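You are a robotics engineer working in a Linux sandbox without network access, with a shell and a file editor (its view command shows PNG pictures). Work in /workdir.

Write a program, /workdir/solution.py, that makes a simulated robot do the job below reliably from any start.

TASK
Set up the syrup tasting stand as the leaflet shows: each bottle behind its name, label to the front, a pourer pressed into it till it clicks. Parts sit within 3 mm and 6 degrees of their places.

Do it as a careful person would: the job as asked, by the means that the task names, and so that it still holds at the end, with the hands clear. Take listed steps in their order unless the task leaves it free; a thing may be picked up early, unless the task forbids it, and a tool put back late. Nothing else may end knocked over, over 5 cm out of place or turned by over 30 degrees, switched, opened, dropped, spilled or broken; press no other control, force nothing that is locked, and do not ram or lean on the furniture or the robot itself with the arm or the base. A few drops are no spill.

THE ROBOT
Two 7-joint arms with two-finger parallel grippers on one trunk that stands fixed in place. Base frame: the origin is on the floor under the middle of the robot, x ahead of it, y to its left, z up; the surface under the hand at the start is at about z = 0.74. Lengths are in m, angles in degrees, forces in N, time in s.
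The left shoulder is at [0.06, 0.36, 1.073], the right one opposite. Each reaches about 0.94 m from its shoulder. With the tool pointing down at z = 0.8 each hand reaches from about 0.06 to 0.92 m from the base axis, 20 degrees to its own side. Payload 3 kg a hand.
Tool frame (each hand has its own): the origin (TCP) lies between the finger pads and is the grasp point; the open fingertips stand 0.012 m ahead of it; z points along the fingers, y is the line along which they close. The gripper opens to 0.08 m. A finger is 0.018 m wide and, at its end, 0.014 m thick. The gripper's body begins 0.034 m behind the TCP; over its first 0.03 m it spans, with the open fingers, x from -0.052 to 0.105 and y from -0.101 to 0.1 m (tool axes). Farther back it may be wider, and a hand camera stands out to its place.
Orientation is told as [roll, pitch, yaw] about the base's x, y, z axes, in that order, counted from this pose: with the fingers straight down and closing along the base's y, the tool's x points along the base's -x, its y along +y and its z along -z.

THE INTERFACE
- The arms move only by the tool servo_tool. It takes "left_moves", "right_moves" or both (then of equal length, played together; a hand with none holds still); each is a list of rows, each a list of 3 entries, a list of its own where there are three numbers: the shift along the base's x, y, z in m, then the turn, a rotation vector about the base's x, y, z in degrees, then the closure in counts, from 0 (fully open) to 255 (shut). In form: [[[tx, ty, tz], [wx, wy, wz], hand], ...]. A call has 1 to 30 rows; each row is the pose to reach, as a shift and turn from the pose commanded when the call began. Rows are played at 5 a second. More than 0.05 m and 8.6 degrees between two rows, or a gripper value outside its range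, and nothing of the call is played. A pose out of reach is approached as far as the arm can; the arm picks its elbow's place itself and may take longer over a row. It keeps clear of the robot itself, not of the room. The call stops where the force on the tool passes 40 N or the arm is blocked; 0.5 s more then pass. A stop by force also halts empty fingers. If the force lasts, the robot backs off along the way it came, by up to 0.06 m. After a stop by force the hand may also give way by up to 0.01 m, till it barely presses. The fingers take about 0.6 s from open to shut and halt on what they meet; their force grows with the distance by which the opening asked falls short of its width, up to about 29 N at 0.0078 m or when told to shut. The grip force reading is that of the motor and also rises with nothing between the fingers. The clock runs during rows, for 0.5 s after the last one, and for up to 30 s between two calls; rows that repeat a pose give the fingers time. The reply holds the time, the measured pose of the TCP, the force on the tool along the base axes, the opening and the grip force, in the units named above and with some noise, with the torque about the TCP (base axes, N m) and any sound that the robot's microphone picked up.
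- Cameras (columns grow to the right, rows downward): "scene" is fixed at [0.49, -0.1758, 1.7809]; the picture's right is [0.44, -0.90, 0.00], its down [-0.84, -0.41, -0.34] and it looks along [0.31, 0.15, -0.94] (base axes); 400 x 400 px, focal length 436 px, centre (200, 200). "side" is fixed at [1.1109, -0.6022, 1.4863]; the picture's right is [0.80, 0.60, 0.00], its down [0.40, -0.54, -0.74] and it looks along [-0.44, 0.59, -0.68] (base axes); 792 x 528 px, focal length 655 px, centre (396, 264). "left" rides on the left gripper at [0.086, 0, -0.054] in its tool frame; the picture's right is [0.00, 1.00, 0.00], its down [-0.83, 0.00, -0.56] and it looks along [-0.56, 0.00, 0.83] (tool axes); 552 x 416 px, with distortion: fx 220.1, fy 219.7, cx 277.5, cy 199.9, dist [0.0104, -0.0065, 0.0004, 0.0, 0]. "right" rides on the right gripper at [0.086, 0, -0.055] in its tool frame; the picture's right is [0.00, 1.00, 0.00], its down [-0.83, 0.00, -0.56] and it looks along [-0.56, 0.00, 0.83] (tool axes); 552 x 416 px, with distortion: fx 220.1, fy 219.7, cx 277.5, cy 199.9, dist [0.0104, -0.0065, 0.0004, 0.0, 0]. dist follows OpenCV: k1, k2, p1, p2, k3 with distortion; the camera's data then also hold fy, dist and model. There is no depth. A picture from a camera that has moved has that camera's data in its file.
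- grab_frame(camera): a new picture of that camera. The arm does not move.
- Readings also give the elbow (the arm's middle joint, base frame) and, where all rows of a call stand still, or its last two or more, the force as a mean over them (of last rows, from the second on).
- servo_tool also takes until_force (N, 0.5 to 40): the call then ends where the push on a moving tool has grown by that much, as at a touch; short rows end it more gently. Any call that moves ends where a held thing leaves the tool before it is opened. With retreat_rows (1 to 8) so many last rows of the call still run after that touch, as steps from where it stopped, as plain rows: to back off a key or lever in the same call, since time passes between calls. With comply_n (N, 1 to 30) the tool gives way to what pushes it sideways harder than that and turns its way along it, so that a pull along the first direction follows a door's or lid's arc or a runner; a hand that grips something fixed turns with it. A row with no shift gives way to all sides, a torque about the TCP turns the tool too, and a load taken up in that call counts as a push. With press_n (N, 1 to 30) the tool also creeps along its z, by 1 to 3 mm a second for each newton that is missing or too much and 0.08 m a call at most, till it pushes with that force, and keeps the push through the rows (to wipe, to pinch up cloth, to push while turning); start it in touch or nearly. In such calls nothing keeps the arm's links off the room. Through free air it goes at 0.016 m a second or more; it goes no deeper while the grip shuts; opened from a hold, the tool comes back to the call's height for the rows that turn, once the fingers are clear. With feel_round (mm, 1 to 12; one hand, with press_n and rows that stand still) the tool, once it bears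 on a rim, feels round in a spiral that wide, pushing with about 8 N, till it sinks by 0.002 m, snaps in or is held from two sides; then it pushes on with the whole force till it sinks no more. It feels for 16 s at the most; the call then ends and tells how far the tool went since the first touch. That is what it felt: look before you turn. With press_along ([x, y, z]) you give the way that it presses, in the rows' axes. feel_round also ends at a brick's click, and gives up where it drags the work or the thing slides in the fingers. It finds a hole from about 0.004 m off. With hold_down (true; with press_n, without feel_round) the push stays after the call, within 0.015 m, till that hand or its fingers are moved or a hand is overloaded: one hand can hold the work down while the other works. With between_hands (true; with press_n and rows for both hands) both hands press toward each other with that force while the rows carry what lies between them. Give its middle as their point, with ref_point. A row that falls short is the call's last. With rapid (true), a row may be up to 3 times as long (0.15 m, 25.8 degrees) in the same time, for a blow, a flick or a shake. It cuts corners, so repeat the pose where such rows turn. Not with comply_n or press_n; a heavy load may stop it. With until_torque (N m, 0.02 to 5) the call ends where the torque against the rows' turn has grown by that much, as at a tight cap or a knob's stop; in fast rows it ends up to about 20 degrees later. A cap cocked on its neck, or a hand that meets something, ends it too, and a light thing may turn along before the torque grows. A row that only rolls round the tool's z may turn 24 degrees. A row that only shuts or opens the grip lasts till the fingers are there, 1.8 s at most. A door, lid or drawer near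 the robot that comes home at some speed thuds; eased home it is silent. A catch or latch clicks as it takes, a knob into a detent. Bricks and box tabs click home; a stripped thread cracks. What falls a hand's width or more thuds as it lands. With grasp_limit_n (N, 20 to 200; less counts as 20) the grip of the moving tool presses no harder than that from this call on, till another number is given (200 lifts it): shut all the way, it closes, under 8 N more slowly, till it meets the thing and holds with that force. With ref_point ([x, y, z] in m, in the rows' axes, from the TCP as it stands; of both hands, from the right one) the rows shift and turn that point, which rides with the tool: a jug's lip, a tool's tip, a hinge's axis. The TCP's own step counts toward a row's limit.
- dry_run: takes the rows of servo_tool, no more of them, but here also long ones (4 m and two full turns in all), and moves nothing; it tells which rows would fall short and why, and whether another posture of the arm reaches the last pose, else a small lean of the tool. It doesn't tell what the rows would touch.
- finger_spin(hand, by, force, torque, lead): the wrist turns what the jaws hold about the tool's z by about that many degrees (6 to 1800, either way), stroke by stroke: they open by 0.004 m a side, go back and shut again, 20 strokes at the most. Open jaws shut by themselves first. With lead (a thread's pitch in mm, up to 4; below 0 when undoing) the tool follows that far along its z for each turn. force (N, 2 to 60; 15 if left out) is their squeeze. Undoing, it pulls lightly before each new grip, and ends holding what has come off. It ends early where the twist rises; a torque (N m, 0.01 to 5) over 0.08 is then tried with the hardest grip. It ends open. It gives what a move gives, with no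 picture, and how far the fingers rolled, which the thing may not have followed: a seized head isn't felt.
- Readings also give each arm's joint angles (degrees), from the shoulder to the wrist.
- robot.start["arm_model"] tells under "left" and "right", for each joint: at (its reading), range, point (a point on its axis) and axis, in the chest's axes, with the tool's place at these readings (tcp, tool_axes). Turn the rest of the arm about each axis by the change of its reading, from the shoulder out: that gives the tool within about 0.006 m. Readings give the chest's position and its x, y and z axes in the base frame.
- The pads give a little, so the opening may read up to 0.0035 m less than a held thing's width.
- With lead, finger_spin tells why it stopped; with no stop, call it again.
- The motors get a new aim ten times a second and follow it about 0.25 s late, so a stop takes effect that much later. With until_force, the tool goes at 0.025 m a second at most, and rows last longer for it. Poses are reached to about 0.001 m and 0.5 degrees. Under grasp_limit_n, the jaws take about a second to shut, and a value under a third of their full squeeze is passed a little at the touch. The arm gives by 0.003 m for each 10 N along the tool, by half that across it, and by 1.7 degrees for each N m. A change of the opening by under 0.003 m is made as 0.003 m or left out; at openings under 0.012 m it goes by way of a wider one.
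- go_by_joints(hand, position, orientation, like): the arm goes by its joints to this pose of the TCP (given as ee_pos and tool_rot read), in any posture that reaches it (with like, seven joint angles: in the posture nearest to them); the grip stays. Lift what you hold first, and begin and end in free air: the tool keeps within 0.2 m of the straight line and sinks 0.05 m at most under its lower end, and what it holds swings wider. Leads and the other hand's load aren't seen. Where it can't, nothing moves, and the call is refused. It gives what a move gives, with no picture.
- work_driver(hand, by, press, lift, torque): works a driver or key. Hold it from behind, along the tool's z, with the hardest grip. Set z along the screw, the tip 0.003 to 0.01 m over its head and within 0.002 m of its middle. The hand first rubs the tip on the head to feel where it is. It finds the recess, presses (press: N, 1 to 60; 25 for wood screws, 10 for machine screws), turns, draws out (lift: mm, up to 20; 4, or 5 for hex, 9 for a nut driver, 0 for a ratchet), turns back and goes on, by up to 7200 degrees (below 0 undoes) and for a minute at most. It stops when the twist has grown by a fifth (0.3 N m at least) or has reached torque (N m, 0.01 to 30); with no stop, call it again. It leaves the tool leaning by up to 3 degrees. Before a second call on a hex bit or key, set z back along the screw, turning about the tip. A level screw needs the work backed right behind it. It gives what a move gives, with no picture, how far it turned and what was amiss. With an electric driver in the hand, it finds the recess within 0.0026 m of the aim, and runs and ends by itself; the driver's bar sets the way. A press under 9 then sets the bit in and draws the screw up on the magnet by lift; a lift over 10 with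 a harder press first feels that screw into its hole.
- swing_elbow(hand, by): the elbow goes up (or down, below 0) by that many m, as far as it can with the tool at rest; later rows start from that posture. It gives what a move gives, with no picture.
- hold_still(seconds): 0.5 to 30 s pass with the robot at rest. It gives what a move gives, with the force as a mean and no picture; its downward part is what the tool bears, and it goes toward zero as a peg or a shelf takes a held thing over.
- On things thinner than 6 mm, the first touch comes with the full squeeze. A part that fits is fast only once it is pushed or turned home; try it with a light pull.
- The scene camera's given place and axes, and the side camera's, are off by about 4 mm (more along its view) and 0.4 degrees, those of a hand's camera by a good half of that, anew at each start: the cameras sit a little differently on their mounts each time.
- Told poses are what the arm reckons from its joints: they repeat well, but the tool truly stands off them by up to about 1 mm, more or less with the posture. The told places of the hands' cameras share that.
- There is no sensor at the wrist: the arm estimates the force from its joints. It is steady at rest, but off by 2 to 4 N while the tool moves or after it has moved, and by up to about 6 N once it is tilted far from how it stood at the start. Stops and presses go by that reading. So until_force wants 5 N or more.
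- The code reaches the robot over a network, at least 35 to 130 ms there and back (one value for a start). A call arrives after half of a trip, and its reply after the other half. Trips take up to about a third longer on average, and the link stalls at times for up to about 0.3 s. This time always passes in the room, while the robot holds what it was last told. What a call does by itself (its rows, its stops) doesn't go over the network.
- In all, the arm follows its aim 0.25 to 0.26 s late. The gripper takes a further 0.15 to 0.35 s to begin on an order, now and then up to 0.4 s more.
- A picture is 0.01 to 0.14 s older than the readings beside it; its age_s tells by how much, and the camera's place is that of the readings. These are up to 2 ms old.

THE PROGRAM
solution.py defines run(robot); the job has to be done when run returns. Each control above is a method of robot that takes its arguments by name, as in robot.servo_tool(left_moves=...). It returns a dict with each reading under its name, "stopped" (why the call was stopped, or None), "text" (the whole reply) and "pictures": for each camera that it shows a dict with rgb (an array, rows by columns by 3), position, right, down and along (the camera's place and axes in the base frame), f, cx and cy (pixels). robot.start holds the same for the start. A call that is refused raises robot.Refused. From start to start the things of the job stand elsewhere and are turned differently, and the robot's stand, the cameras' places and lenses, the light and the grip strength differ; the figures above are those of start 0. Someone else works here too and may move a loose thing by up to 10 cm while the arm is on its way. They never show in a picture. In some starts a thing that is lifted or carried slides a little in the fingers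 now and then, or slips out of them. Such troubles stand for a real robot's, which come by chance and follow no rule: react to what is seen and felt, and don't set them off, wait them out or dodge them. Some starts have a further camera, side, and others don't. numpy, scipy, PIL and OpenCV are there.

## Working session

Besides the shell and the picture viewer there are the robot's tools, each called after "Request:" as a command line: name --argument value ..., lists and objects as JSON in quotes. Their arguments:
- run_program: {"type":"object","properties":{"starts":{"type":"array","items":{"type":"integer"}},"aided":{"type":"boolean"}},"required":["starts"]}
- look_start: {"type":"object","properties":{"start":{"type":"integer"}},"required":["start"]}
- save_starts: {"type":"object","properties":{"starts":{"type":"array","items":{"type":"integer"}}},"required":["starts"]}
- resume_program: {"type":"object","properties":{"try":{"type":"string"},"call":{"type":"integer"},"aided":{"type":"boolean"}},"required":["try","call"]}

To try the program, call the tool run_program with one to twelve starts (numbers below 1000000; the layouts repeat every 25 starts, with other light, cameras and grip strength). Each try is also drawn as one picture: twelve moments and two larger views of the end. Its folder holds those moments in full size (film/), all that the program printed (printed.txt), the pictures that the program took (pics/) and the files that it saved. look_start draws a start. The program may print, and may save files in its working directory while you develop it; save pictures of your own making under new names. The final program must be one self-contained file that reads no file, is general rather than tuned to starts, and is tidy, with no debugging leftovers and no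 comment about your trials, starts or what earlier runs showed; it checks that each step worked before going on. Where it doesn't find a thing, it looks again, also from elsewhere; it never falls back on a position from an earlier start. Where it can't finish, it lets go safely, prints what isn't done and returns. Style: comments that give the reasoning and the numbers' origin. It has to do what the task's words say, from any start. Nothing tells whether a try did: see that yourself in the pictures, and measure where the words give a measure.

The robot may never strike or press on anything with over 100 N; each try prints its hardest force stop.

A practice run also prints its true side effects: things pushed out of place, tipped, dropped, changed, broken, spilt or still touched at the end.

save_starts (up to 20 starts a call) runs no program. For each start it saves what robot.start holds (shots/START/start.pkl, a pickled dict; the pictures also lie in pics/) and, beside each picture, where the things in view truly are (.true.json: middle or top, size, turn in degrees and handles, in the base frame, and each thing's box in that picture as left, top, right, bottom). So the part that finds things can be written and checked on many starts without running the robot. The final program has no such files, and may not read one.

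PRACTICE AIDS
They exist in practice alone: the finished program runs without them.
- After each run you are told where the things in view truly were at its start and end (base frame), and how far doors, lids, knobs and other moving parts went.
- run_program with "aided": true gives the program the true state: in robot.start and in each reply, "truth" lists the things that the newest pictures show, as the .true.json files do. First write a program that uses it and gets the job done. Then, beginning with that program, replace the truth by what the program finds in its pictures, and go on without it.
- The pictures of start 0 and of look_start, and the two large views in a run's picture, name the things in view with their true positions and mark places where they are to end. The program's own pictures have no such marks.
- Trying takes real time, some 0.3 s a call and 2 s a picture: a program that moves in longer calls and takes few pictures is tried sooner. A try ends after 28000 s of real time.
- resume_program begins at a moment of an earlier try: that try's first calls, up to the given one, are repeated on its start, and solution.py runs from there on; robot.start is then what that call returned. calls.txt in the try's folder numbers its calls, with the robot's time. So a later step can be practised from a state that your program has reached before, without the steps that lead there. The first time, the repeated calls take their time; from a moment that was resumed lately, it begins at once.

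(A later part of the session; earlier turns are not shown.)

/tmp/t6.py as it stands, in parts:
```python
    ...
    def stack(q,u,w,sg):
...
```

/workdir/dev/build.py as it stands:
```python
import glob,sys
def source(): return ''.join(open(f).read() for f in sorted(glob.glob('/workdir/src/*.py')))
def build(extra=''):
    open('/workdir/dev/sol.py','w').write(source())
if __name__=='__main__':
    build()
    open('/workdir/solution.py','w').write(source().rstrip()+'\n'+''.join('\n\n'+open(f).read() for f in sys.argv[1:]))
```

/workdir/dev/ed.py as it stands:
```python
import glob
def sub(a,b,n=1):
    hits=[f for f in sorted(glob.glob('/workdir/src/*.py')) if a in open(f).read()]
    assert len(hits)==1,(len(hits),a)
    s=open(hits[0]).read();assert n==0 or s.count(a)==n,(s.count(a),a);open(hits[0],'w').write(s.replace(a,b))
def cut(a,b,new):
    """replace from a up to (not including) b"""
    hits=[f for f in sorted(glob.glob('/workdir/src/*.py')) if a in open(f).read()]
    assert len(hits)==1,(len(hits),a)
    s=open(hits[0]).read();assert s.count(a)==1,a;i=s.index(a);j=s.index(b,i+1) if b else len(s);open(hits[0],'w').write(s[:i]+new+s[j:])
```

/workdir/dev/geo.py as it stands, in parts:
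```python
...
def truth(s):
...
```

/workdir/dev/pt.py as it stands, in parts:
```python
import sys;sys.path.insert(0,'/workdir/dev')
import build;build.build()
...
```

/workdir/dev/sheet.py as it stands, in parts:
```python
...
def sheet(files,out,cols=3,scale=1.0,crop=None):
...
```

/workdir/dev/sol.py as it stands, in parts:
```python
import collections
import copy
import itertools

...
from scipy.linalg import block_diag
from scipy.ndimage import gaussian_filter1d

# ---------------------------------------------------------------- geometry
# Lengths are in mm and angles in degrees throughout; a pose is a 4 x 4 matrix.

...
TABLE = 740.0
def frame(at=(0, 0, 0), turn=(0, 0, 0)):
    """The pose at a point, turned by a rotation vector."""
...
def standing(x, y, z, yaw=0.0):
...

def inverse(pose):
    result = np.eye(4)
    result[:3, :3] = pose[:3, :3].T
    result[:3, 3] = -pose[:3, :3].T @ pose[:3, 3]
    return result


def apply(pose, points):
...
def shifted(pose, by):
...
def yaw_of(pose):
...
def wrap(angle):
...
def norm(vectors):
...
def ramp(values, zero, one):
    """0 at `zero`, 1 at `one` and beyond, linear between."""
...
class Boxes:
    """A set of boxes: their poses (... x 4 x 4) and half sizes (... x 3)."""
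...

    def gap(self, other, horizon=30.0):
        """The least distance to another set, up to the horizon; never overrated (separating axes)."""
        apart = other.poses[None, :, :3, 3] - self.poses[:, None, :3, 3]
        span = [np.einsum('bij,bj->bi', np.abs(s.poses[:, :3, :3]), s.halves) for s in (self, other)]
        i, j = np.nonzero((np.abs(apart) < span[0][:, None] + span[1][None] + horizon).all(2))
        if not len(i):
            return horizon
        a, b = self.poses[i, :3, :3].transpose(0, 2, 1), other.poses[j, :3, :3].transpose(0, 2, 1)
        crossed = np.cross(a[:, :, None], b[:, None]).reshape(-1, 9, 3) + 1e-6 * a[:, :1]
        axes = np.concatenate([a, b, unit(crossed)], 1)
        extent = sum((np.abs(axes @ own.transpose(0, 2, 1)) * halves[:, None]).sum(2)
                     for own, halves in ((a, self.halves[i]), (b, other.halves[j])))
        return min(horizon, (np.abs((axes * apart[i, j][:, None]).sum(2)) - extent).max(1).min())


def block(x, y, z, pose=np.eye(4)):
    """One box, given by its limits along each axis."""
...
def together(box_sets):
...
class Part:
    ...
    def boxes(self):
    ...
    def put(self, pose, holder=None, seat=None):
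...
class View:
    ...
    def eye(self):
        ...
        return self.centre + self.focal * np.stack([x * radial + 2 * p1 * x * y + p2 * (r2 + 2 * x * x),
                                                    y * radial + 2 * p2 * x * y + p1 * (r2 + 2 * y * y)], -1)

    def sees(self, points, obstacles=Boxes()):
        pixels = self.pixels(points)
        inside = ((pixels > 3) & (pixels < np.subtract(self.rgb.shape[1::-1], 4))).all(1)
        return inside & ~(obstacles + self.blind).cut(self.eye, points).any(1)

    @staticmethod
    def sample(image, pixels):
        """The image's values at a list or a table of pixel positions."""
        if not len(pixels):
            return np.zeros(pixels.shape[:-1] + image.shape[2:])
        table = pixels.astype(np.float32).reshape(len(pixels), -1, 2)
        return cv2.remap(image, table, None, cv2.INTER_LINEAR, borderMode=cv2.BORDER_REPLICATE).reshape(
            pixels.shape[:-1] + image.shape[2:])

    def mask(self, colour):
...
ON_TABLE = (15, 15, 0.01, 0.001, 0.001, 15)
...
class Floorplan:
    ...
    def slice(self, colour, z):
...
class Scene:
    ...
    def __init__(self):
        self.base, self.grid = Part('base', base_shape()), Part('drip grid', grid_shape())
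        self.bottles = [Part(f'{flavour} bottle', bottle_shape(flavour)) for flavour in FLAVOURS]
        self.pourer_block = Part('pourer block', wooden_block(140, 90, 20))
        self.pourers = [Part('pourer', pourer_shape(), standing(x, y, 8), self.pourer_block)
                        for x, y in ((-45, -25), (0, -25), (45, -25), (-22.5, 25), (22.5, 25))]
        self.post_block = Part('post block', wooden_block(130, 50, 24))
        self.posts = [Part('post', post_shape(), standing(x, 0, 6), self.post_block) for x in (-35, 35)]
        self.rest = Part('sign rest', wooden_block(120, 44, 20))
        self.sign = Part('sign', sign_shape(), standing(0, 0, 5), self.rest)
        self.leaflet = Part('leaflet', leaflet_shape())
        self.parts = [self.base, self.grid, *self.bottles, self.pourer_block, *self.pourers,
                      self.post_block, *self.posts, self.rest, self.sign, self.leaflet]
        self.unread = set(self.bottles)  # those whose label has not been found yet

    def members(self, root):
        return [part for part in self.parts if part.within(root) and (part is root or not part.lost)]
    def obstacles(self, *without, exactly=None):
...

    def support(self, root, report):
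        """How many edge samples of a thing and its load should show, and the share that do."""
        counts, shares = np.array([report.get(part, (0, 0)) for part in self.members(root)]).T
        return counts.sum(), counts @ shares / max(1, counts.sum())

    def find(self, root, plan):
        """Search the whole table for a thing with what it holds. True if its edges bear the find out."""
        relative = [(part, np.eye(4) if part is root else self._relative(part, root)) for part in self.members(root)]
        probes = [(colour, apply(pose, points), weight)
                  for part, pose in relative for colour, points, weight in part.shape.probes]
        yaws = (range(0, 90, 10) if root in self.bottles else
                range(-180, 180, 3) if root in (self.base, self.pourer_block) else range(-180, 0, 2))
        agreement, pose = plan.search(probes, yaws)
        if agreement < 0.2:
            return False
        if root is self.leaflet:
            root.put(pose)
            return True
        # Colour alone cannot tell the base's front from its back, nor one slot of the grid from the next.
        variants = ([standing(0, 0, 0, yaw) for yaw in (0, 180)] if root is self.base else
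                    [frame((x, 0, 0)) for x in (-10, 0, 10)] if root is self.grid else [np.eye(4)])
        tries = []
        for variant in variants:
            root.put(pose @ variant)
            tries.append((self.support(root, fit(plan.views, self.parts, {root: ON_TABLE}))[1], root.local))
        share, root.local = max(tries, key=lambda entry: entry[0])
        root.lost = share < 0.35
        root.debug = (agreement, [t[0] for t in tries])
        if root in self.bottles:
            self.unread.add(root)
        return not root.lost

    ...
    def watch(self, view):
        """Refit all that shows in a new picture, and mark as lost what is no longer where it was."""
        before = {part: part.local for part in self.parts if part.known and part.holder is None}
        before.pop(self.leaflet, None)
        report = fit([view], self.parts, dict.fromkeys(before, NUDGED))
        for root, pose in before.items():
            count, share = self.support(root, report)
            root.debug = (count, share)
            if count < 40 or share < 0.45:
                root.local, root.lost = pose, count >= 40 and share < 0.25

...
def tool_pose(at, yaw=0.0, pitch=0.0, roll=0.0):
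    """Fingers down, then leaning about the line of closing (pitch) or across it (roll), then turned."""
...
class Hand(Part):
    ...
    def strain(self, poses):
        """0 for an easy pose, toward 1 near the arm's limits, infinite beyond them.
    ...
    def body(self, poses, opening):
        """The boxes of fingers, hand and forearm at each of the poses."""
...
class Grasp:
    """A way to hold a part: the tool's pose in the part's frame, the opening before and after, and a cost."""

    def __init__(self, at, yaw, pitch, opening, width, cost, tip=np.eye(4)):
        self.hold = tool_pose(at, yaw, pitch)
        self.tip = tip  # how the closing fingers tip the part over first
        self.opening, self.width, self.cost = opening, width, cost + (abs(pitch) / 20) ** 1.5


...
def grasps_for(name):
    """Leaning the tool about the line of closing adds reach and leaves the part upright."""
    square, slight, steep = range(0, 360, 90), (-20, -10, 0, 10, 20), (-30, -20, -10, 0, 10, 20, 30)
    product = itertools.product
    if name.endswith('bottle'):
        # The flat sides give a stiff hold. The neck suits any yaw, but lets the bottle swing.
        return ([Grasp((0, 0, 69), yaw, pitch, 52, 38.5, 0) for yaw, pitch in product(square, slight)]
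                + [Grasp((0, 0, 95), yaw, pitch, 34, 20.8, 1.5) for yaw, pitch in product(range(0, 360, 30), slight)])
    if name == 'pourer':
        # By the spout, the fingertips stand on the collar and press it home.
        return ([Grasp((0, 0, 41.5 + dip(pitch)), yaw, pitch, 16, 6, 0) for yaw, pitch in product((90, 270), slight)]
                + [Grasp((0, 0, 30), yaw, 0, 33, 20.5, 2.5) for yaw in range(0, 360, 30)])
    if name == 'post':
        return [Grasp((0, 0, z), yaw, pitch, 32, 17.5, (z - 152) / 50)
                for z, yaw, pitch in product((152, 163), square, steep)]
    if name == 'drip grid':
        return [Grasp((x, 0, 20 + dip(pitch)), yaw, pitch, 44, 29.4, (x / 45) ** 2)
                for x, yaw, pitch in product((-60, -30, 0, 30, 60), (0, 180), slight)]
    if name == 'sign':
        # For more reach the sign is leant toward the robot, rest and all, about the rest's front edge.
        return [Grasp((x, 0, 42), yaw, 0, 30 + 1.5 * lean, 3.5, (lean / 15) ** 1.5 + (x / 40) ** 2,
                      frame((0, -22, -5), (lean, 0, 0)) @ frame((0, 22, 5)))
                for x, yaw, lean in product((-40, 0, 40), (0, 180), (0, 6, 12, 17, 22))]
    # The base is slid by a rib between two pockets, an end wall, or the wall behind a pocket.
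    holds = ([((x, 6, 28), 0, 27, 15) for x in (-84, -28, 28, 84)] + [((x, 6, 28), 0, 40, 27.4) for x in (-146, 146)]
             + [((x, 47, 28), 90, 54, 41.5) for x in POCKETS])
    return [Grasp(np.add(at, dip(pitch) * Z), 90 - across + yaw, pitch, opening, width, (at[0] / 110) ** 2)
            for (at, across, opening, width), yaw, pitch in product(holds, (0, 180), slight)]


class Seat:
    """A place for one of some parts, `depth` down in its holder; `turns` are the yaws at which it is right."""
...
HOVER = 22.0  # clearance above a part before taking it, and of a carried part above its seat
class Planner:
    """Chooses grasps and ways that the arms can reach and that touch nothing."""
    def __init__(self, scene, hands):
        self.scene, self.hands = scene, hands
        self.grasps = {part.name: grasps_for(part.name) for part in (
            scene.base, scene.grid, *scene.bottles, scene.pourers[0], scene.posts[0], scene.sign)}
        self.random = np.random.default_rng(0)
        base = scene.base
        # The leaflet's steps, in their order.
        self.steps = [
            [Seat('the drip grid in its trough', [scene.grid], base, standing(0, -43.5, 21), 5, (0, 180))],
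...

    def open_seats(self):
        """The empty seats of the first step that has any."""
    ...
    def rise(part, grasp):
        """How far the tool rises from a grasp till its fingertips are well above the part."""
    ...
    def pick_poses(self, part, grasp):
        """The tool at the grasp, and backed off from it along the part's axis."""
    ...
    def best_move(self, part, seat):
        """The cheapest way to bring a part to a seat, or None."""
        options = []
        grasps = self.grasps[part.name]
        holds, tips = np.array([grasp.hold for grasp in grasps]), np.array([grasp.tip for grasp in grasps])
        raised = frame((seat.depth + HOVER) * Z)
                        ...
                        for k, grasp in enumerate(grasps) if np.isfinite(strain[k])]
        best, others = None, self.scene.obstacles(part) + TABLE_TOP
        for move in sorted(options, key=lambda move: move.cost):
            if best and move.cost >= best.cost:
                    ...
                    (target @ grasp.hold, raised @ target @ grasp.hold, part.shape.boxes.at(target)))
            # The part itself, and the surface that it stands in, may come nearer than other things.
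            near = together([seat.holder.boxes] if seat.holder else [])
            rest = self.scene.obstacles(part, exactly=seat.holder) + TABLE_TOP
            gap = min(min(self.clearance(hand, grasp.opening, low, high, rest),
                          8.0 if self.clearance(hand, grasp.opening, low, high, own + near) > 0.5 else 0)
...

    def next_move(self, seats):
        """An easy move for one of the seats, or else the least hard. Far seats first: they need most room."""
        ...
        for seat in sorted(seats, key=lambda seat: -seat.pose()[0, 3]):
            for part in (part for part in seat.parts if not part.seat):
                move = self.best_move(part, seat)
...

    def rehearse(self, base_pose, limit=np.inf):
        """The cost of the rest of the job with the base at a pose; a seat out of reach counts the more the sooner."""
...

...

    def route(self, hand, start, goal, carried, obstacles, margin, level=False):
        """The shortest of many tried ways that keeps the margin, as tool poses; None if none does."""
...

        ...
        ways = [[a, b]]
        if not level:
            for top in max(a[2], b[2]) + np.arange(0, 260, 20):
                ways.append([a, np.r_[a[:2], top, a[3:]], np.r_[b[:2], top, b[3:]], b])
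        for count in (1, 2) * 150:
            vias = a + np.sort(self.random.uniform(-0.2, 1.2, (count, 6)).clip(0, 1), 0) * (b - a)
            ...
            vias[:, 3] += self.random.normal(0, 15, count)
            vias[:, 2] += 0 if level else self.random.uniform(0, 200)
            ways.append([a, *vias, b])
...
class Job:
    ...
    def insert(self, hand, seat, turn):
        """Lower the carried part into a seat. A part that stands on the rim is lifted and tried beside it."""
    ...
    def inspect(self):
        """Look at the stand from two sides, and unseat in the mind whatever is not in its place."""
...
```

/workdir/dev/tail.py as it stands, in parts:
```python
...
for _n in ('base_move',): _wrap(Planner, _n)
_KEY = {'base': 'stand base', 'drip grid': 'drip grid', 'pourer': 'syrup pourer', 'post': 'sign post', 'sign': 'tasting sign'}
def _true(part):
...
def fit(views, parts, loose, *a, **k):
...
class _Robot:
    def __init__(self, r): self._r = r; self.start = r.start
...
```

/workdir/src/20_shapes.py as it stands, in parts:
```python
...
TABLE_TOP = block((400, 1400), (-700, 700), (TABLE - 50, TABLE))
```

View /workdir/v/a.png

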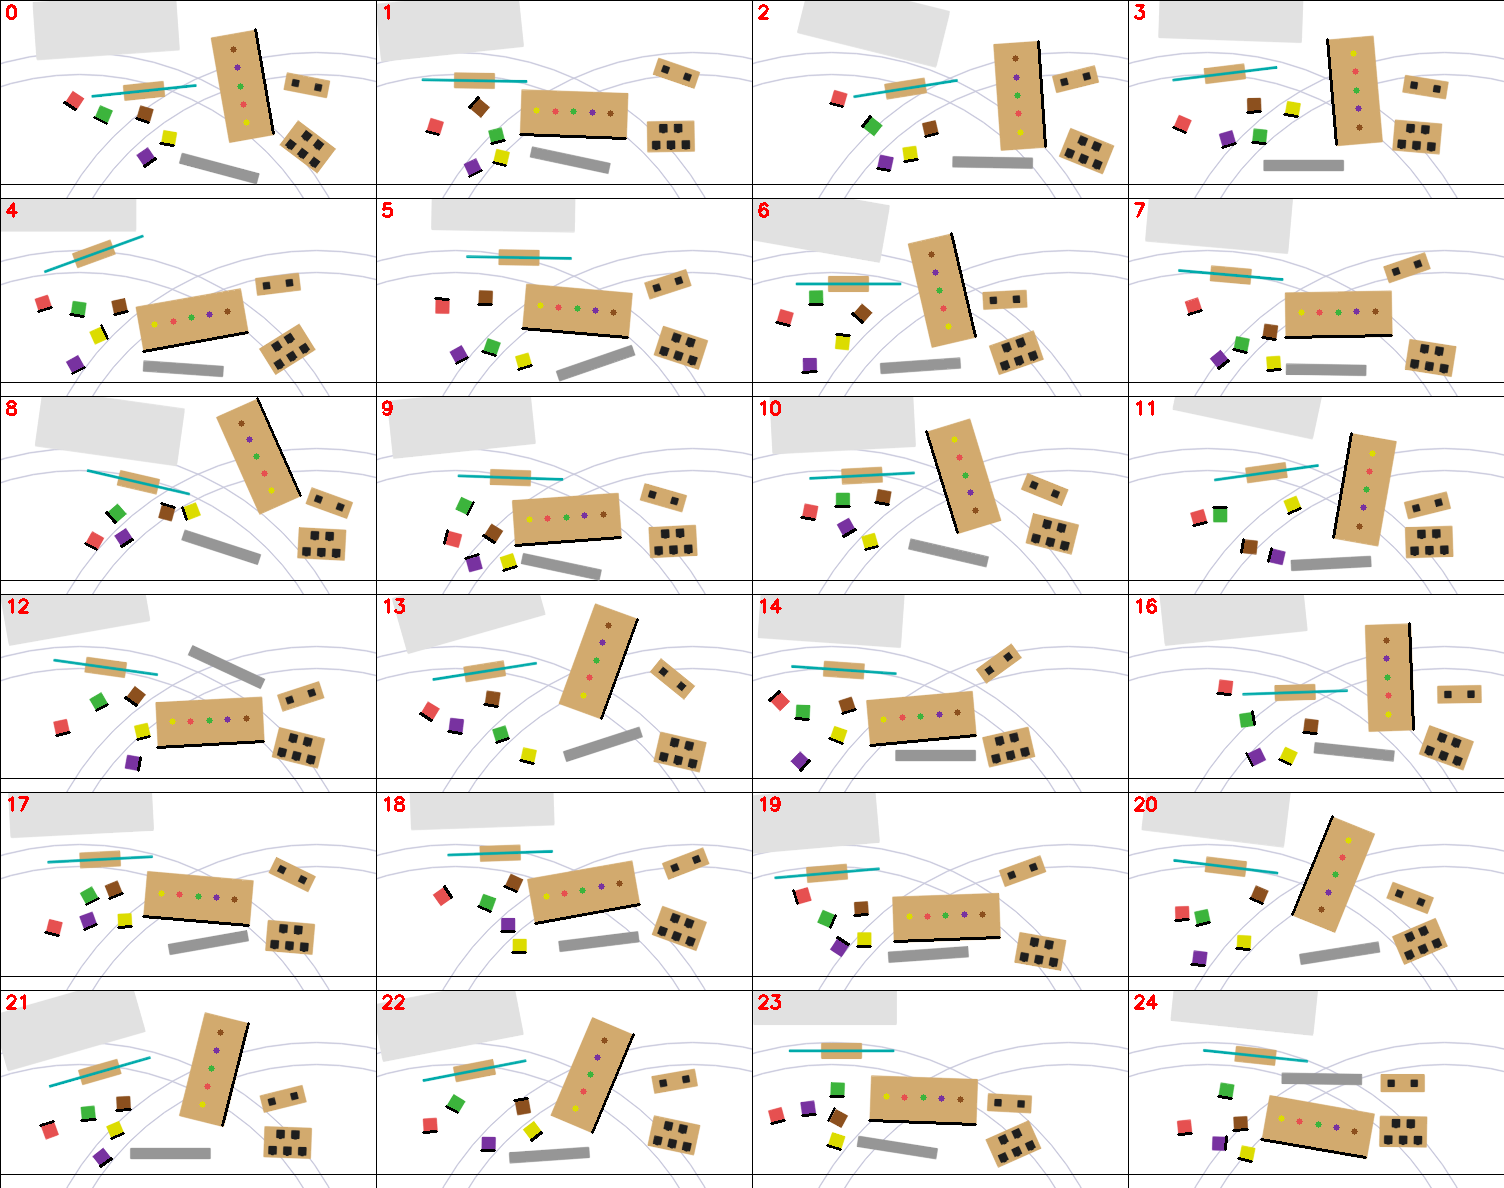

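```bash
cd /workdir && python3 - <<'EOF'
import sys;sys.path.insert(0,'/workdir/dev')
from ed import *
sub("from scipy.ndimage import gaussian_filter1d\n","from scipy.ndimage import gaussian_filter1d\nfrom scipy.sparse import coo_matrix\nfrom scipy.sparse.csgraph import dijkstra\n")
sub('''def inverse(pose):''','''def flat(pose):
    """The nearest pose that stands on the table."""
    return standing(*pose[:2, 3], TABLE, yaw_of(pose))


def inverse(pose):''')
sub('''    def gap(self, other, horizon=30.0):''','''    def room(self, spots):
        """How far spots (... x 2) on the table are from the boxes, seen from above, in a map of 2 mm cells."""
        free = np.ones((1000, 1000), np.uint8)
        for corners in self.corners()[..., :2] / 2 + (0, 500):
            cv2.fillConvexPoly(free, cv2.convexHull(np.rint(corners).astype(np.int32)), 0)
        cells = np.rint(spots / 2 + (0, 500)).astype(int).clip(0, 999)
        return 2 * cv2.distanceTransform(free, cv2.DIST_L2, 5)[cells[..., 1], cells[..., 0]]

    def gap(self, other, horizon=30.0):''')
sub("        self.unread = set(self.bottles)  # those whose label has not been found yet\n",
"        self.unread = set(self.bottles)  # those whose label has not been found yet\n        self.front_edge = None\n")
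sub('''    def support(self, root, report):''','''    def beyond_edge(self):
        return block((0, self.front_edge), (-900, 900), (TABLE, TABLE + 1))

    def loose(self):
        """The parts that may be set aside: they stand safely on the bare table."""
        return [part for part in (self.grid, *self.bottles) if part.known and not part.holder]

    def support(self, root, report):''')
cut('''        tries = []
        for variant in variants:''','''        if root in self.bottles:
            self.unread.add''','''        root.lost = self.refit(root, plan.views, [pose @ variant for variant in variants]) < 0.35
''')
sub('''    @staticmethod
    def _relative(part, root):''','''    def refit(self, root, views, guesses):
        """Fit a thing on the table from each of some guesses and keep the best; returns its support."""
        tries = []
        for guess in guesses:
            root.put(guess)
            tries.append((self.support(root, fit(views, self.parts, {root: ON_TABLE}))[1], root.local))
        share, root.local = max(tries, key=lambda entry: entry[0])
        return share

    @staticmethod
    def _relative(part, root):''')
sub("            root.debug = (count, share)\n","")
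sub("""        # The flat sides give a stiff hold. The neck suits any yaw, but lets the bottle swing.
        return ([Grasp((0, 0, 69), yaw, pitch, 52, 38.5, 0) for yaw, pitch in product(square, slight)]
                + [Grasp((0, 0, 95), yaw, pitch, 34, 20.8, 1.5) for yaw, pitch in product(range(0, 360, 30), slight)])""",
"""        # The flat sides give a stiff hold. The neck suits any yaw, but the bottle can swing in it.
        return ([Grasp((0, 0, 69), yaw, pitch, 52, 38.5, 0) for yaw, pitch in product(square, slight)]
                + [Grasp((0, 0, 95), yaw, pitch, 34, 20.8, 3, stiff=False)
                   for yaw, pitch in product(range(0, 360, 30), slight)])""")
sub('''    def __init__(self, at, yaw, pitch, opening, width, cost, tip=np.eye(4)):
        self.hold = tool_pose(at, yaw, pitch)
''','''    def __init__(self, at, yaw, pitch, opening, width, cost, tip=np.eye(4), stiff=True):
        self.hold, self.stiff = tool_pose(at, yaw, pitch), stiff
''')
sub("        grasps = self.grasps[part.name]\n","        grasps = [grasp for grasp in self.grasps[part.name] if grasp.stiff or not seat.holder]\n")
sub("        best, others = None, self.scene.obstacles(part) + TABLE_TOP\n","""        # The part itself, and the surface that it stands in, may come nearer than other things.
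        best, near = None, seat.holder.boxes if seat.holder else Boxes()
        rest = self.scene.obstacles(part, exactly=seat.holder) + TABLE_TOP
""")
cut("            # The part itself, and the surface that it stands in, may come nearer than other things.\n            near =","            gap = min(","")
sub("        self.random = np.random.default_rng(0)\n","")
cut("    def rehearse(self","    def route(self",'''    @contextlib.contextmanager
    def imagining(self):
        """Whatever is changed in the scene meanwhile is put back."""
        saved = [dict(vars(part)) for part in self.scene.parts]
        try:
            yield
        finally:
            for part, state in zip(self.scene.parts, saved):
                vars(part).update(state)

    def set_aside(self, part, keep_free=Boxes(), seat=None):
        """A move to a free spot on the table, from where the part can go on to the seat if one is given."""
        scene, rated = self.scene, []
        spots = np.array(list(itertools.product(np.arange(scene.front_edge + 40, 820, 20), range(-560, 561, 20))))
        others, room = scene.obstacles(part) + keep_free, []
        wanted = yaw_of(seat.pose()) if seat else -90
        footprint = np.vstack([part.shape.boxes.corners()[0] * (share, 1, 0) for share in (1, 0.6, 0.2)])
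        for turn in (0, -45, 45, -90, 90):
            points = spots[:, None] + apply(standing(0, 0, 0, wanted + turn), footprint)[:, :2]
            room = np.minimum(others.room(points), 30 + scene.beyond_edge().room(points) - 20).min(1)
            costs = (norm(spots - part.pose[:2, 3]) / 300 + np.abs(spots[:, 0] - 640) / 200
                     + 2 * ramp(room, 60, 30) + abs(turn) / 90)
            rated += [(costs[k], standing(*spots[k], TABLE, wanted + turn)) for k in np.nonzero(room > 30)[0]]
        best = (np.inf, None)
        for cost, pose in sorted(rated, key=lambda entry: entry[0])[:400:4]:
            if cost < best[0] and (move := self.best_move(part, Seat('a free spot', [], None, pose, 0))):
                cost += move.cost
                if seat:
                    with self.imagining():
                        part.put(pose)
                        cost += getattr(self.best_move(part, seat), 'cost', np.inf)
                best = min(best, (cost, move), key=lambda entry: entry[0])
        return best[1]

    def rehearse(self, limit=np.inf):
        """The cost of the rest of the job. A seat out of reach counts the more, the sooner it is due."""
        cost, loose = 0.0, self.scene.loose()
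        with self.imagining():
            while cost < limit and (seats := self.open_seats()):
                move = self.next_move(seats)
                if not move:
                    seat = seats[0]
                    part = next(part for part in seat.parts if not part.seat)
                    # A part that can be taken at all can be set aside and taken anew.
                    spare = part.lost or part in loose and self.best_move(part, Seat('', [], None, part.pose, 0))
                    part.put(seat.pose())
                    move = spare and self.best_move(part, seat)
                    cost += 2.5 if move else 30 if cost else 100
                if move:
                    part, seat, cost = move.part, move.seat, cost + move.cost
                part.put(seat.pose(), seat.holder, seat)
        return cost

    def slides(self):
        """A lattice of base poses (x, y, yaw), the effort of sliding there, and each one's predecessor."""
        scene, here = self.scene, self.scene.base.pose
        axes = [at + step * np.arange(min(0, (low - at) // step), max(0, (high - at) // step) + 1)
                for at, step, low, high in ((here[0, 3], 12, scene.front_edge + 70, 930), (here[1, 3], 12, -270, 200),
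                                            (wrap(yaw_of(here) + 90) - 90, 6, -200, 20))]
        lattice = np.stack(np.meshgrid(*axes, indexing='ij'), -1)
        footprint = np.array(list(itertools.product(np.linspace(-160, 160, 13), np.linspace(-68, 68, 6), [0])))
        spots = lattice[..., None, :2] + [apply(standing(0, 0, 0, yaw), footprint)[:, :2] for yaw in axes[2]]
        # Fixed things have to be passed; loose ones can be set aside first. A corner may overhang a little.
        fixed = np.minimum(scene.obstacles(scene.base, *scene.loose()).room(spots),
                           scene.beyond_edge().at(frame(-40 * X)).room(spots)).min(-1)
        loose = together(part.boxes for part in scene.loose()).room(spots).min(-1)
        toll = 1 + (22 / np.maximum(fixed, 0.5)) ** 3 + 4 * ramp(loose, 25, 10)
        index, links = np.arange(toll.size).reshape(toll.shape), []
        for step in itertools.product((-1, 0, 1), repeat=3):
            ends = [index[tuple(slice(max(0, k * sign), size + min(0, k * sign)) for k, size in zip(step, toll.shape))]
                    for sign in (-1, 1)]
            links.append(np.reshape([12 * norm(np.array(step)) * toll.ravel()[ends[1]], *ends], (3, -1)))
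        weights, *ends = np.hstack(links)
        start = norm(lattice - (*here[:2, 3], wrap(yaw_of(here) + 90) - 90)).argmin()
        graph = coo_matrix((weights, np.array(ends, int)), (toll.size, toll.size))
        return lattice.reshape(-1, 3), *dijkstra(graph, indices=start, return_predecessors=True)

    def base_way(self):
        """Poses through which to slide the base so that the rest of the job is easier, and what is in their way."""
        scene, base = self.scene, self.scene.base
        places, efforts, previous = self.slides()
        # For a first ranking, each seat should lie within upright reach of the arm next to its parts.
        ranks = 2 + efforts / 400 + np.maximum(scene.front_edge + 75 + 1.6 * np.abs(places[:, 2] + 90) - places[:, 0], 0)
        cos, sin = np.cos(np.radians(places[:, 2])), np.sin(np.radians(places[:, 2]))
        costs, beyond = ranks.copy(), 0
        for seat in (seat for step in self.steps for seat in step if not seat.part):
            x, y = (inverse(base.pose) @ seat.pose())[:2, 3]
            shoulder = min((hand.shoulder for hand in self.hands), key=lambda at: norm(at - seat.parts[0].pose[:3, 3]))
            reach = np.hypot(places[:, 0] + cos * x - sin * y - shoulder[0], places[:, 1] + sin * x + cos * y - shoulder[1])
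            ranks += (np.maximum(reach - 775, 0) / 60) ** 1.5
        best = (self.rehearse(), None)
        for _ in range(25):
            goal = ranks.argmin()
            ranks[norm(places - places[goal]) < 25] = np.inf
            nodes = [goal]
            while previous[nodes[0]] >= 0:
                nodes.insert(0, previous[nodes[0]])
            way = [standing(x, y, TABLE, yaw) for x, y, yaw in places[nodes]]
            swept = base.shape.boxes.at(way)
            blockers = [part for part in scene.loose()
                        if swept.gap(part.boxes) < min(12, base.boxes.gap(part.boxes) - 1)]
            if len(way) < 2 or swept.gap(scene.obstacles(base, *scene.loose())) < 2:
                continue
            with self.imagining():
                for part in blockers:
                    part.lost = True
                if sum(len(leg) for _, _, leg in self.handles(way)) == len(way) - 1:
                    base.put(way[-1])
                    cost = costs[goal] + self.rehearse(best[0] - costs[goal])
                    best = min(best, (cost, (way, blockers)), key=lambda entry: entry[0])
        return best[1]

    def handles(self, way):
        """Split the base's way into legs, each with the hand and grasp that get furthest along it."""
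        base = self.scene.base
        others, poses, legs = self.scene.obstacles(base), np.array(way), []
        load = together(part.boxes for part in self.scene.members(base) if part is not base).at(inverse(base.pose))
        while len(poses) > 1 and len(legs) < 3:
            options = []
            for hand, grasp in itertools.product(self.hands, self.grasps[base.name]):
                strains = np.maximum.accumulate(hand.strain(poses @ grasp.hold))
                options += [(grasp.cost + 1.5 * strains[end] + 4 * (end < len(poses) - 1) - 6 * end / len(poses),
                             end, hand, grasp) for end in range(len(poses) - 1, 0, -3) if np.isfinite(strains[end])]
            for _, end, hand, grasp in sorted(options, key=lambda option: option[0])[:80]:
                tools = poses[:end + 1] @ grasp.hold
                if hand.body(grasp.hold, grasp.opening).gap(load) >= 3 and hand.body(
                        [*tools, shifted(tools[0], 40 * Z)], grasp.opening).gap(others) >= 8:
                    break
            else:
                break
            legs.append((hand, grasp, poses[1:end + 1]))
            poses = poses[end:]
        return legs

''')
sub("import collections\nimport copy","import collections\nimport contextlib\nimport copy")
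sub("            for part in (part for part in seat.parts if not part.seat):","            for part in (part for part in seat.parts if part.known and not part.seat):")
sub("obstacles, margin, level=False):","obstacles, margin):")
sub("""        if not level:
            for top in max(a[2], b[2]) + np.arange(0, 260, 20):
                ways.append([a, np.r_[a[:2], top, a[3:]], np.r_[b[:2], top, b[3:]], b])
""","""        for top in max(a[2], b[2]) + np.arange(0, 260, 20):
            ways.append([a, np.r_[a[:2], top, a[3:]], np.r_[b[:2], top, b[3:]], b])
""")
sub("0 if level else self.random.uniform(0, 200)","self.random.uniform(0, 200)")
sub("        base = scene.base\n        # The leaflet's","        self.random, base = np.random.default_rng(0), scene.base\n        # The leaflet's")
EOF
cat > dev/plansim.py <<'EOF'
import sys;sys.path.insert(0,'/workdir/dev')
from pt import *
import geo,types
LEAF={0:(930,274,-86),2:(945,253,-104),4:(996,406,-90),8:(915,280,-98),11:(1011,253,-102),13:(975,298,-74),1:(933,370,-84),3:(975,292,-92),6:(939,427,-100),9:(930,334,-84),12:(978,361,-80),16:(963,274,-84)}
def make(s):
    robot=types.SimpleNamespace(start=geo.start(s));job=Job(robot);S=job.scene;T=geo.truth(s)
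    def of(n): return [t for t in T if n in t['name']]
    def pose(t): return standing(t['centre'][0]*1000,t['centre'][1]*1000,740,t['yaw'])
    S.base.put(pose(of('base')[0]));S.grid.put(pose(of('grid')[0]))
    for b in S.bottles:b.put(pose(of(b.name.split()[0])[0]))
    P=of('syrup');c=np.mean([t['centre'] for t in P],0);S.pourer_block.put(pose(dict(centre=c,yaw=P[0]['yaw']))@frame((0,5,0)))
    P=of('sign post');S.post_block.put(pose(dict(centre=np.mean([t['centre'] for t in P],0),yaw=P[0]['yaw'])))
    S.rest.put(pose(of('tasting sign')[0]))
    if s in LEAF: S.leaflet.put(standing(*LEAF[s][:2],740,LEAF[s][2]))
    else: S.leaflet.put(S.rest.pose@frame((-50,85,0)))
    S.unread=set();S.front_edge=531.
    for h in job.hands:h.aim=h.local=h.park
    return job
def sim(s,job=None):
    job=job or make(s);S=job.scene;P=job.planner;log=[];t0=time.time()
    def goto(hand,goal):
        carried=hand.load.boxes.at(inverse(hand.pose)) if hand.load else Boxes()
        for m in(20.,8.):
            way=P.route(hand,hand.pose,goal,carried,S.obstacles(hand)+TABLE_TOP,m)
            if way:break
        hand.aim=hand.local=goal
        return '!!!' if not way else ('' if m==20 else '~')
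    def fill(move):
        h,p,g,seat=move.hand,move.part,move.grasp,move.seat
        for o in job.hands:
            if o is not h:o.aim=o.local=o.park
        low,high=P.pick_poses(p,g);a=goto(h,high);h.load=p;p.put(high@inverse(g.hold),h.jaws)
        a+=goto(h,shifted(seat.pose(move.turn),(seat.depth+HOVER)*Z)@g.hold)
        h.load=None;p.put(seat.pose(move.turn),seat.holder,seat if seat.holder else None);h.aim=h.local=shifted(p.pose@g.hold,P.rise(p,g)*Z)
        log.append(('' if seat.holder else 'PARK-')+f'{p.name[:3]}{h.name[0].upper()}{move.cost:.1f}'+('n' if g.width==20.8 else 'c' if g.width==20.5 else '')+a)
    def slide():
        t=time.time();r=P.base_way()
        if not r: return False
        way,blockers=r;t=time.time()-t
        for b in blockers:
            m=P.set_aside(b,S.base.shape.boxes.at(way))
            if not m: log.append('NOPARK');return False
            fill(m)
        legs=P.handles(way);old=S.base.pose;S.base.put(legs[-1][2][-1])
        log.append(f'BASE({old[0,3]:.0f},{old[1,3]:.0f},{yaw_of(old):.0f})>({S.base.pose[0,3]:.0f},{S.base.pose[1,3]:.0f},{yaw_of(S.base.pose):.0f})'+''.join(f'[{h.name[0]}{g.width:.0f}:{g.cost:.1f}]' for h,g,l in legs)+f'{t:.0f}s');return True
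    due=True
    for _ in range(30):
        if not (seats:=P.open_seats()):break
        move=P.next_move(seats)
        if due and not(move and move.part is S.grid):
            due=False
            if slide():due=S.grid.seat is None;continue
        move=move or next((m for seat in seats if seat.parts[0] in S.loose() and (m:=P.set_aside(seat.parts[0],seat=seat))),None)
        if move: fill(move)
        elif not slide(): log.append('FAIL '+seats[0].name);break
    print(s,f'{time.time()-t0:.0f}s',' '.join(log),flush=True);return job
if __name__=='__main__':
    for s in map(int,sys.argv[1:]): sim(s)
EOF
export OMP_NUM_THREADS=1 OPENBLAS_NUM_THREADS=1; python3 dev/build.py dev/tail.py; (python3 dev/plansim.py 0 2 4 6 8 10 12 14 16 18 20 22 24 > /tmp/p0.txt 2>&1 & sleep 2; python3 dev/plansim.py 1 3 5 7 9 11 13 15 17 19 21 23 > /tmp/p1.txt 2>&1; wait); sort -n /tmp/p0.txt /tmp/p1.txt | sed 's/\(pouR0.0 \)\{5\}/P5 /'
```

```text
  return 2 * cv2.distanceTransform(free, cv2.DIST_L2, 5)[cells[..., 1], cells[..., 0]]
/workdir/dev/sol.py:118: RuntimeWarning: overflow encountered in multiply
0 5s driR1.4 PARK-lemL0.1 BASE(830,-134,10)>(686,-74,-140)[r42:0.3]2s lemL0.6 rosL0.5 minL0.0 graL0.0 carL0.0 pouR0.0 pouR0.0 pouR0.0 pouR0.0 pouR1.5 posR1.1 posR0.4 FAIL the sign in the posts
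1 5s driL0.3 BASE(745,1,-92)>(637,1,-74)[r15:0.1]3s carL0.0 graL0.0 rosL0.0 lemR1.0 minL0.0~ P5 posR1.0 posR0.4 sigL0.3
2 5s driR0.4 BASE(801,-211,4)>(753,-199,178)[r42:0.0]2s lemR1.0 graR0.2 carR0.0 PARK-rosL0.0 rosR0.0 PARK-minL0.0 minR0.0~ pouR0.0 pouR0.0 pouR0.0 pouR0.0 FAIL a pourer in the lemon bottle
3 4s driR0.8 PARK-lemL0.0 BASE(816,-87,-175)>(612,-15,-91)[r42:0.3]1s lemL0.0 rosL0.0 minL0.4 graL0.0 carL0.0 P5 posR0.4 posR0.0 sigL0.7
4 4s driL0.3 BASE(721,19,-80)>(661,19,-56)[l15:0.1]2s carL1.0 graL0.0 minL0.0 rosL0.0 lemL0.0 P5 posR0.4 posR0.4~ sigL2.8
5 5s driL0.3 BASE(748,-9,-95)>(652,-45,-65)[r15:0.1]2s graL0.0 minL0.0 rosL0.1 lemL0.0 PARK-carL0.0 carR0.6 P5 posR0.0 posR0.4 sigL3.1
6 11s PARK-driR0.0 PARK-carL0.0 BASE(811,25,13)>(715,25,-161)[l15:0.6][l15:0.1]3s driR0.1 BASE(715,25,-161)>(643,73,-71)[l15:0.1]4s carL0.0 graL0.0 rosL0.0 lemL0.2 PARK-minL0.0 minL0.0~ pouL0.0 pouR0.0 pouR0.0 pouR0.0 pouR0.1 posR0.0 posR1.0 sigL0.3
7 3s driL0.0 BASE(738,-37,-89)>(630,-37,-77)[r15:0.1]2s carL0.4 graL0.0 minL0.0 rosL0.0 lemL0.0 P5 posR1.0 posR1.0 sigL0.7
8 5s driR2.8 BASE(908,-183,24)>(788,-111,24)[r42:1.0]1s lemR0.4 PARK-rosL0.4 rosR0.0 PARK-minL0.0 minR0.0 FAIL the grape bottle in its pocket
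9 6s driL0.0 BASE(717,23,-86)>(645,-13,-68)[l15:0.1]3s graL0.4 carL1.1 minL0.0 lemL0.0 PARK-rosL0.0 rosL0.0~ P5 posR0.0 posR0.0 sigL0.7
10 4s driR1.4 BASE(848,-40,-163)>(608,-52,-91)[r15:0.6]2s lemL0.0 rosL0.0 minL0.4 graL0.0 carL0.0 P5 posR0.0 posR0.0 sigL0.4
11 4s driR0.8 PARK-lemL0.0 BASE(807,-116,170)>(663,-20,-124)[r15:0.1]2s lemL0.0 rosL0.0 minL0.3 graL0.4 carL0.0 pouR1.0 pouR0.0 pouR0.0 pouR0.0 pouR0.0 posR0.0 posR1.5 sigL1.0
12 3s NOPARK NOPARK FAIL the drip grid in its trough
13 4s driR2.1 BASE(887,-73,-20)>(719,-49,-20)[r27:2.1]2s graL1.0 minL0.5 rosL0.0 lemL0.0 FAIL the caramel bottle in its pocket
14 4s driL0.0 BASE(714,88,-85)>(678,40,-49)[l42:0.0]2s carL0.4 graL0.0 minL0.0 lemL0.0 PARK-rosL0.0 rosL0.0~ pouR0.0 pouL0.0 pouR0.0 pouR0.0 pouR0.0 posR1.1 posR2.1 sigL0.7
15 4s driL0.0 BASE(754,-3,-92)>(646,-15,-68)[l15:0.4]2s graL0.0 minL0.0 rosL0.0 lemL0.0 carL1.3 P5 posR1.0 posR2.4 sigL0.7
16 4s driR0.4 BASE(838,-192,2)>(730,-144,-10)[r15:0.1]2s carR0.7 rosL0.4 lemL0.0 graR0.8 PARK-minL0.0 minR0.1~ pouR0.0 pouR0.0 pouR0.0 pouR0.0 pouR1.5 posR0.0 posR1.8 sigL2.1
17 5s driL0.0 BASE(768,0,-95)>(648,0,-65)[l15:0.4]3s carL0.7 graL1.1 minL0.0 rosL0.0 lemL0.0 P5 posR0.6 posR0.0~ sigL1.2
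18 3s driR0.0 BASE(787,-28,-80)>(619,-64,-86)[r15:0.4]2s carL0.4 graL0.4 minL0.0 rosL0.0 lemL0.0 P5 posR0.4 posR1.0 sigL2.1
19 4s driL0.0 BASE(710,12,-88)>(638,-12,-70)[l15:0.1]2s carL1.0 graL0.0 minL0.4 rosL0.0 lemL0.0 P5 posR0.4 posR0.7 sigL0.3
20 4s driL2.1 BASE(841,-22,158)>(613,-10,-88)[r42:0.6]2s carL0.0 graL0.0 minL0.0 rosL0.0 lemL0.0 P5 posR0.0 posR0.3 sigL0.7
21 4s driR1.1 BASE(850,-48,-14)>(718,-60,-20)[r15:0.9]2s graL1.1 minL0.4 rosL0.0 lemL0.0 FAIL the caramel bottle in its pocket
22 5s driR0.8 BASE(833,-55,-23)>(713,-43,-23)[r15:0.9]3s graL1.0 minL0.4 rosL0.0 lemL0.4 FAIL the caramel bottle in its pocket
23 5s driL0.0 BASE(757,81,-92)>(661,93,-56)[l15:0.1]3s carL1.1 graL0.0 minL0.0 rosL0.0 lemL0.0 pouL0.0 pouR0.0 pouR0.0 pouR0.0 pouR0.1 posR0.5 posR1.0~ sigL1.8
24 4s NOPARK NOPARK FAIL the drip grid in its trough
```

```bash
cd /workdir && cat > /tmp/c.py <<'EOF'
import sys;sys.path.insert(0,'/workdir/dev')
from top import *
import inspect,textwrap
src=textwrap.dedent(inspect.getsource(Planner.base_way)).replace("        if len(way) < 2 or","        print(places[goal],f'{costs[goal]:.1f}',len(way),[b.name[:3] for b in blockers],f'{swept.gap(scene.obstacles(base, *scene.loose())):.0f}',[(h.name[0],g.width,len(l)) for h,g,l in self.handles(way)])\n        if len(way) < 2 or").replace("                best = min(","                print('   ',round(cost,1));best = min(").replace('range(25)','range(9)')
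exec(src,vars(sol));
for s in map(int,sys.argv[1:]):
    job=make(s);S=job.scene;P=job.planner;seat=P.steps[0][0]
    if s not in(12,24):S.grid.put(seat.pose(),S.base,seat)
    print(s,P.rehearse());sol.base_way(P)
EOF
python3 /tmp/c.py 13 0 24
```

```text
13 273.9772388945625
[767. -13.  10.] 2.4 11 [] 30 [('r', 27.4, 10)]
    155.2
[767. -49.  10.] 2.4 11 [] 30 [('l', 41.5, 10)]
    155.5
[779.  11.  10.] 2.5 10 [] 17 [('r', 27.4, 9)]
    155.9
[755. -73.  -2.] 2.4 12 [] 30 [('l', 41.5, 11)]
    126.9
[743. -49.  -8.] 2.4 13 [] 30 [('r', 27.4, 12)]
    125.7
[743. -97.  -8.] 2.4 13 [] 30 [('l', 41.5, 12)]
    72.7
[755.  23.   4.] 4.0 13 [] 16 [('r', 27.4, 12)]
    96.3
[779.  47.  16.] 4.3 13 [] -21 [('r', 27.4, 12)]
[791. -25.  16.] 2.4 9 [] 30 [('l', 41.5, 8)]
    92.7
0 242.85355339059328
[ 746.  -74. -176.] 6.5 39 ['lem'] 8 []
    79.5
[ 758.  -38. -182.] 7.7 42 ['lem'] -20 []
[ 734.  -98. -170.] 6.2 37 ['lem'] 16 []
    77.5
[ 782.  -62. -200.] 6.5 42 ['lem'] 14 []
    106.5
[ 770.  -86. -188.] 6.3 40 ['lem'] 16 []
    106.3
[ 794.  -38. -200.] 8.1 45 ['lem'] -13 []
[ 758. -110. -182.] 6.2 39 ['lem'] 16 []
    79.0
[ 746.  -14. -170.] 9.7 44 ['lem'] -21 []
[ 734. -134. -170.] 6.1 36 ['lem'] 16 []
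    76.4
24 108.66632940026207
[664.  25. -58.] 2.7 8 ['dri'] 16 [('l', 41.5, 7)]
    8.8
[676.   1. -52.] 3.5 11 ['dri'] 8 [('l', 41.5, 10)]
    9.2
[676.  49. -52.] 2.9 9 ['dri'] 20 [('l', 41.5, 8)]
    10.5
[688.  25. -46.] 3.1 10 ['dri'] 20 [('l', 41.5, 9)]
    9.8
[640.  25. -70.] 2.5 6 [] 14 [('l', 41.5, 5)]
    102.5
[652.  49. -64.] 2.5 7 ['lem'] 20 [('l', 41.5, 6)]
    102.5
[688.  73. -40.] 3.3 11 ['dri', 'lem', 'car'] 20 [('l', 41.5, 10)]
    38.3
[688. -23. -46.] 3.8 12 ['dri'] 10 [('l', 41.5, 11)]
    10.2
[700.  49. -40.] 3.3 11 ['dri'] 20 [('l', 41.5, 10)]
    36.2
```

```bash
cd /workdir && ls runs/011_start10/film | head -30; python3 - <<'EOF'
import cv2,glob,numpy as np,sys
sys.path.insert(0,'dev')
from sheet import sheet
F=sorted(glob.glob('runs/011_start10/film/*'))
print([cv2.imread(f).shape for f in F][:3])
sheet([cv2.imread(f) for f in F[2:8]],'v/a.png',3,0.65)
EOF
```

```text
00_0s.png
01_19s.png
02_33s.png
03_58s.png
04_76s.png
05_97s.png
06_114s.png
07_136s.png
08_164s.png
09_192s.png
10_216s.png
11_242s.png
[(400, 640, 3), (400, 640, 3), (400, 640, 3)]
```

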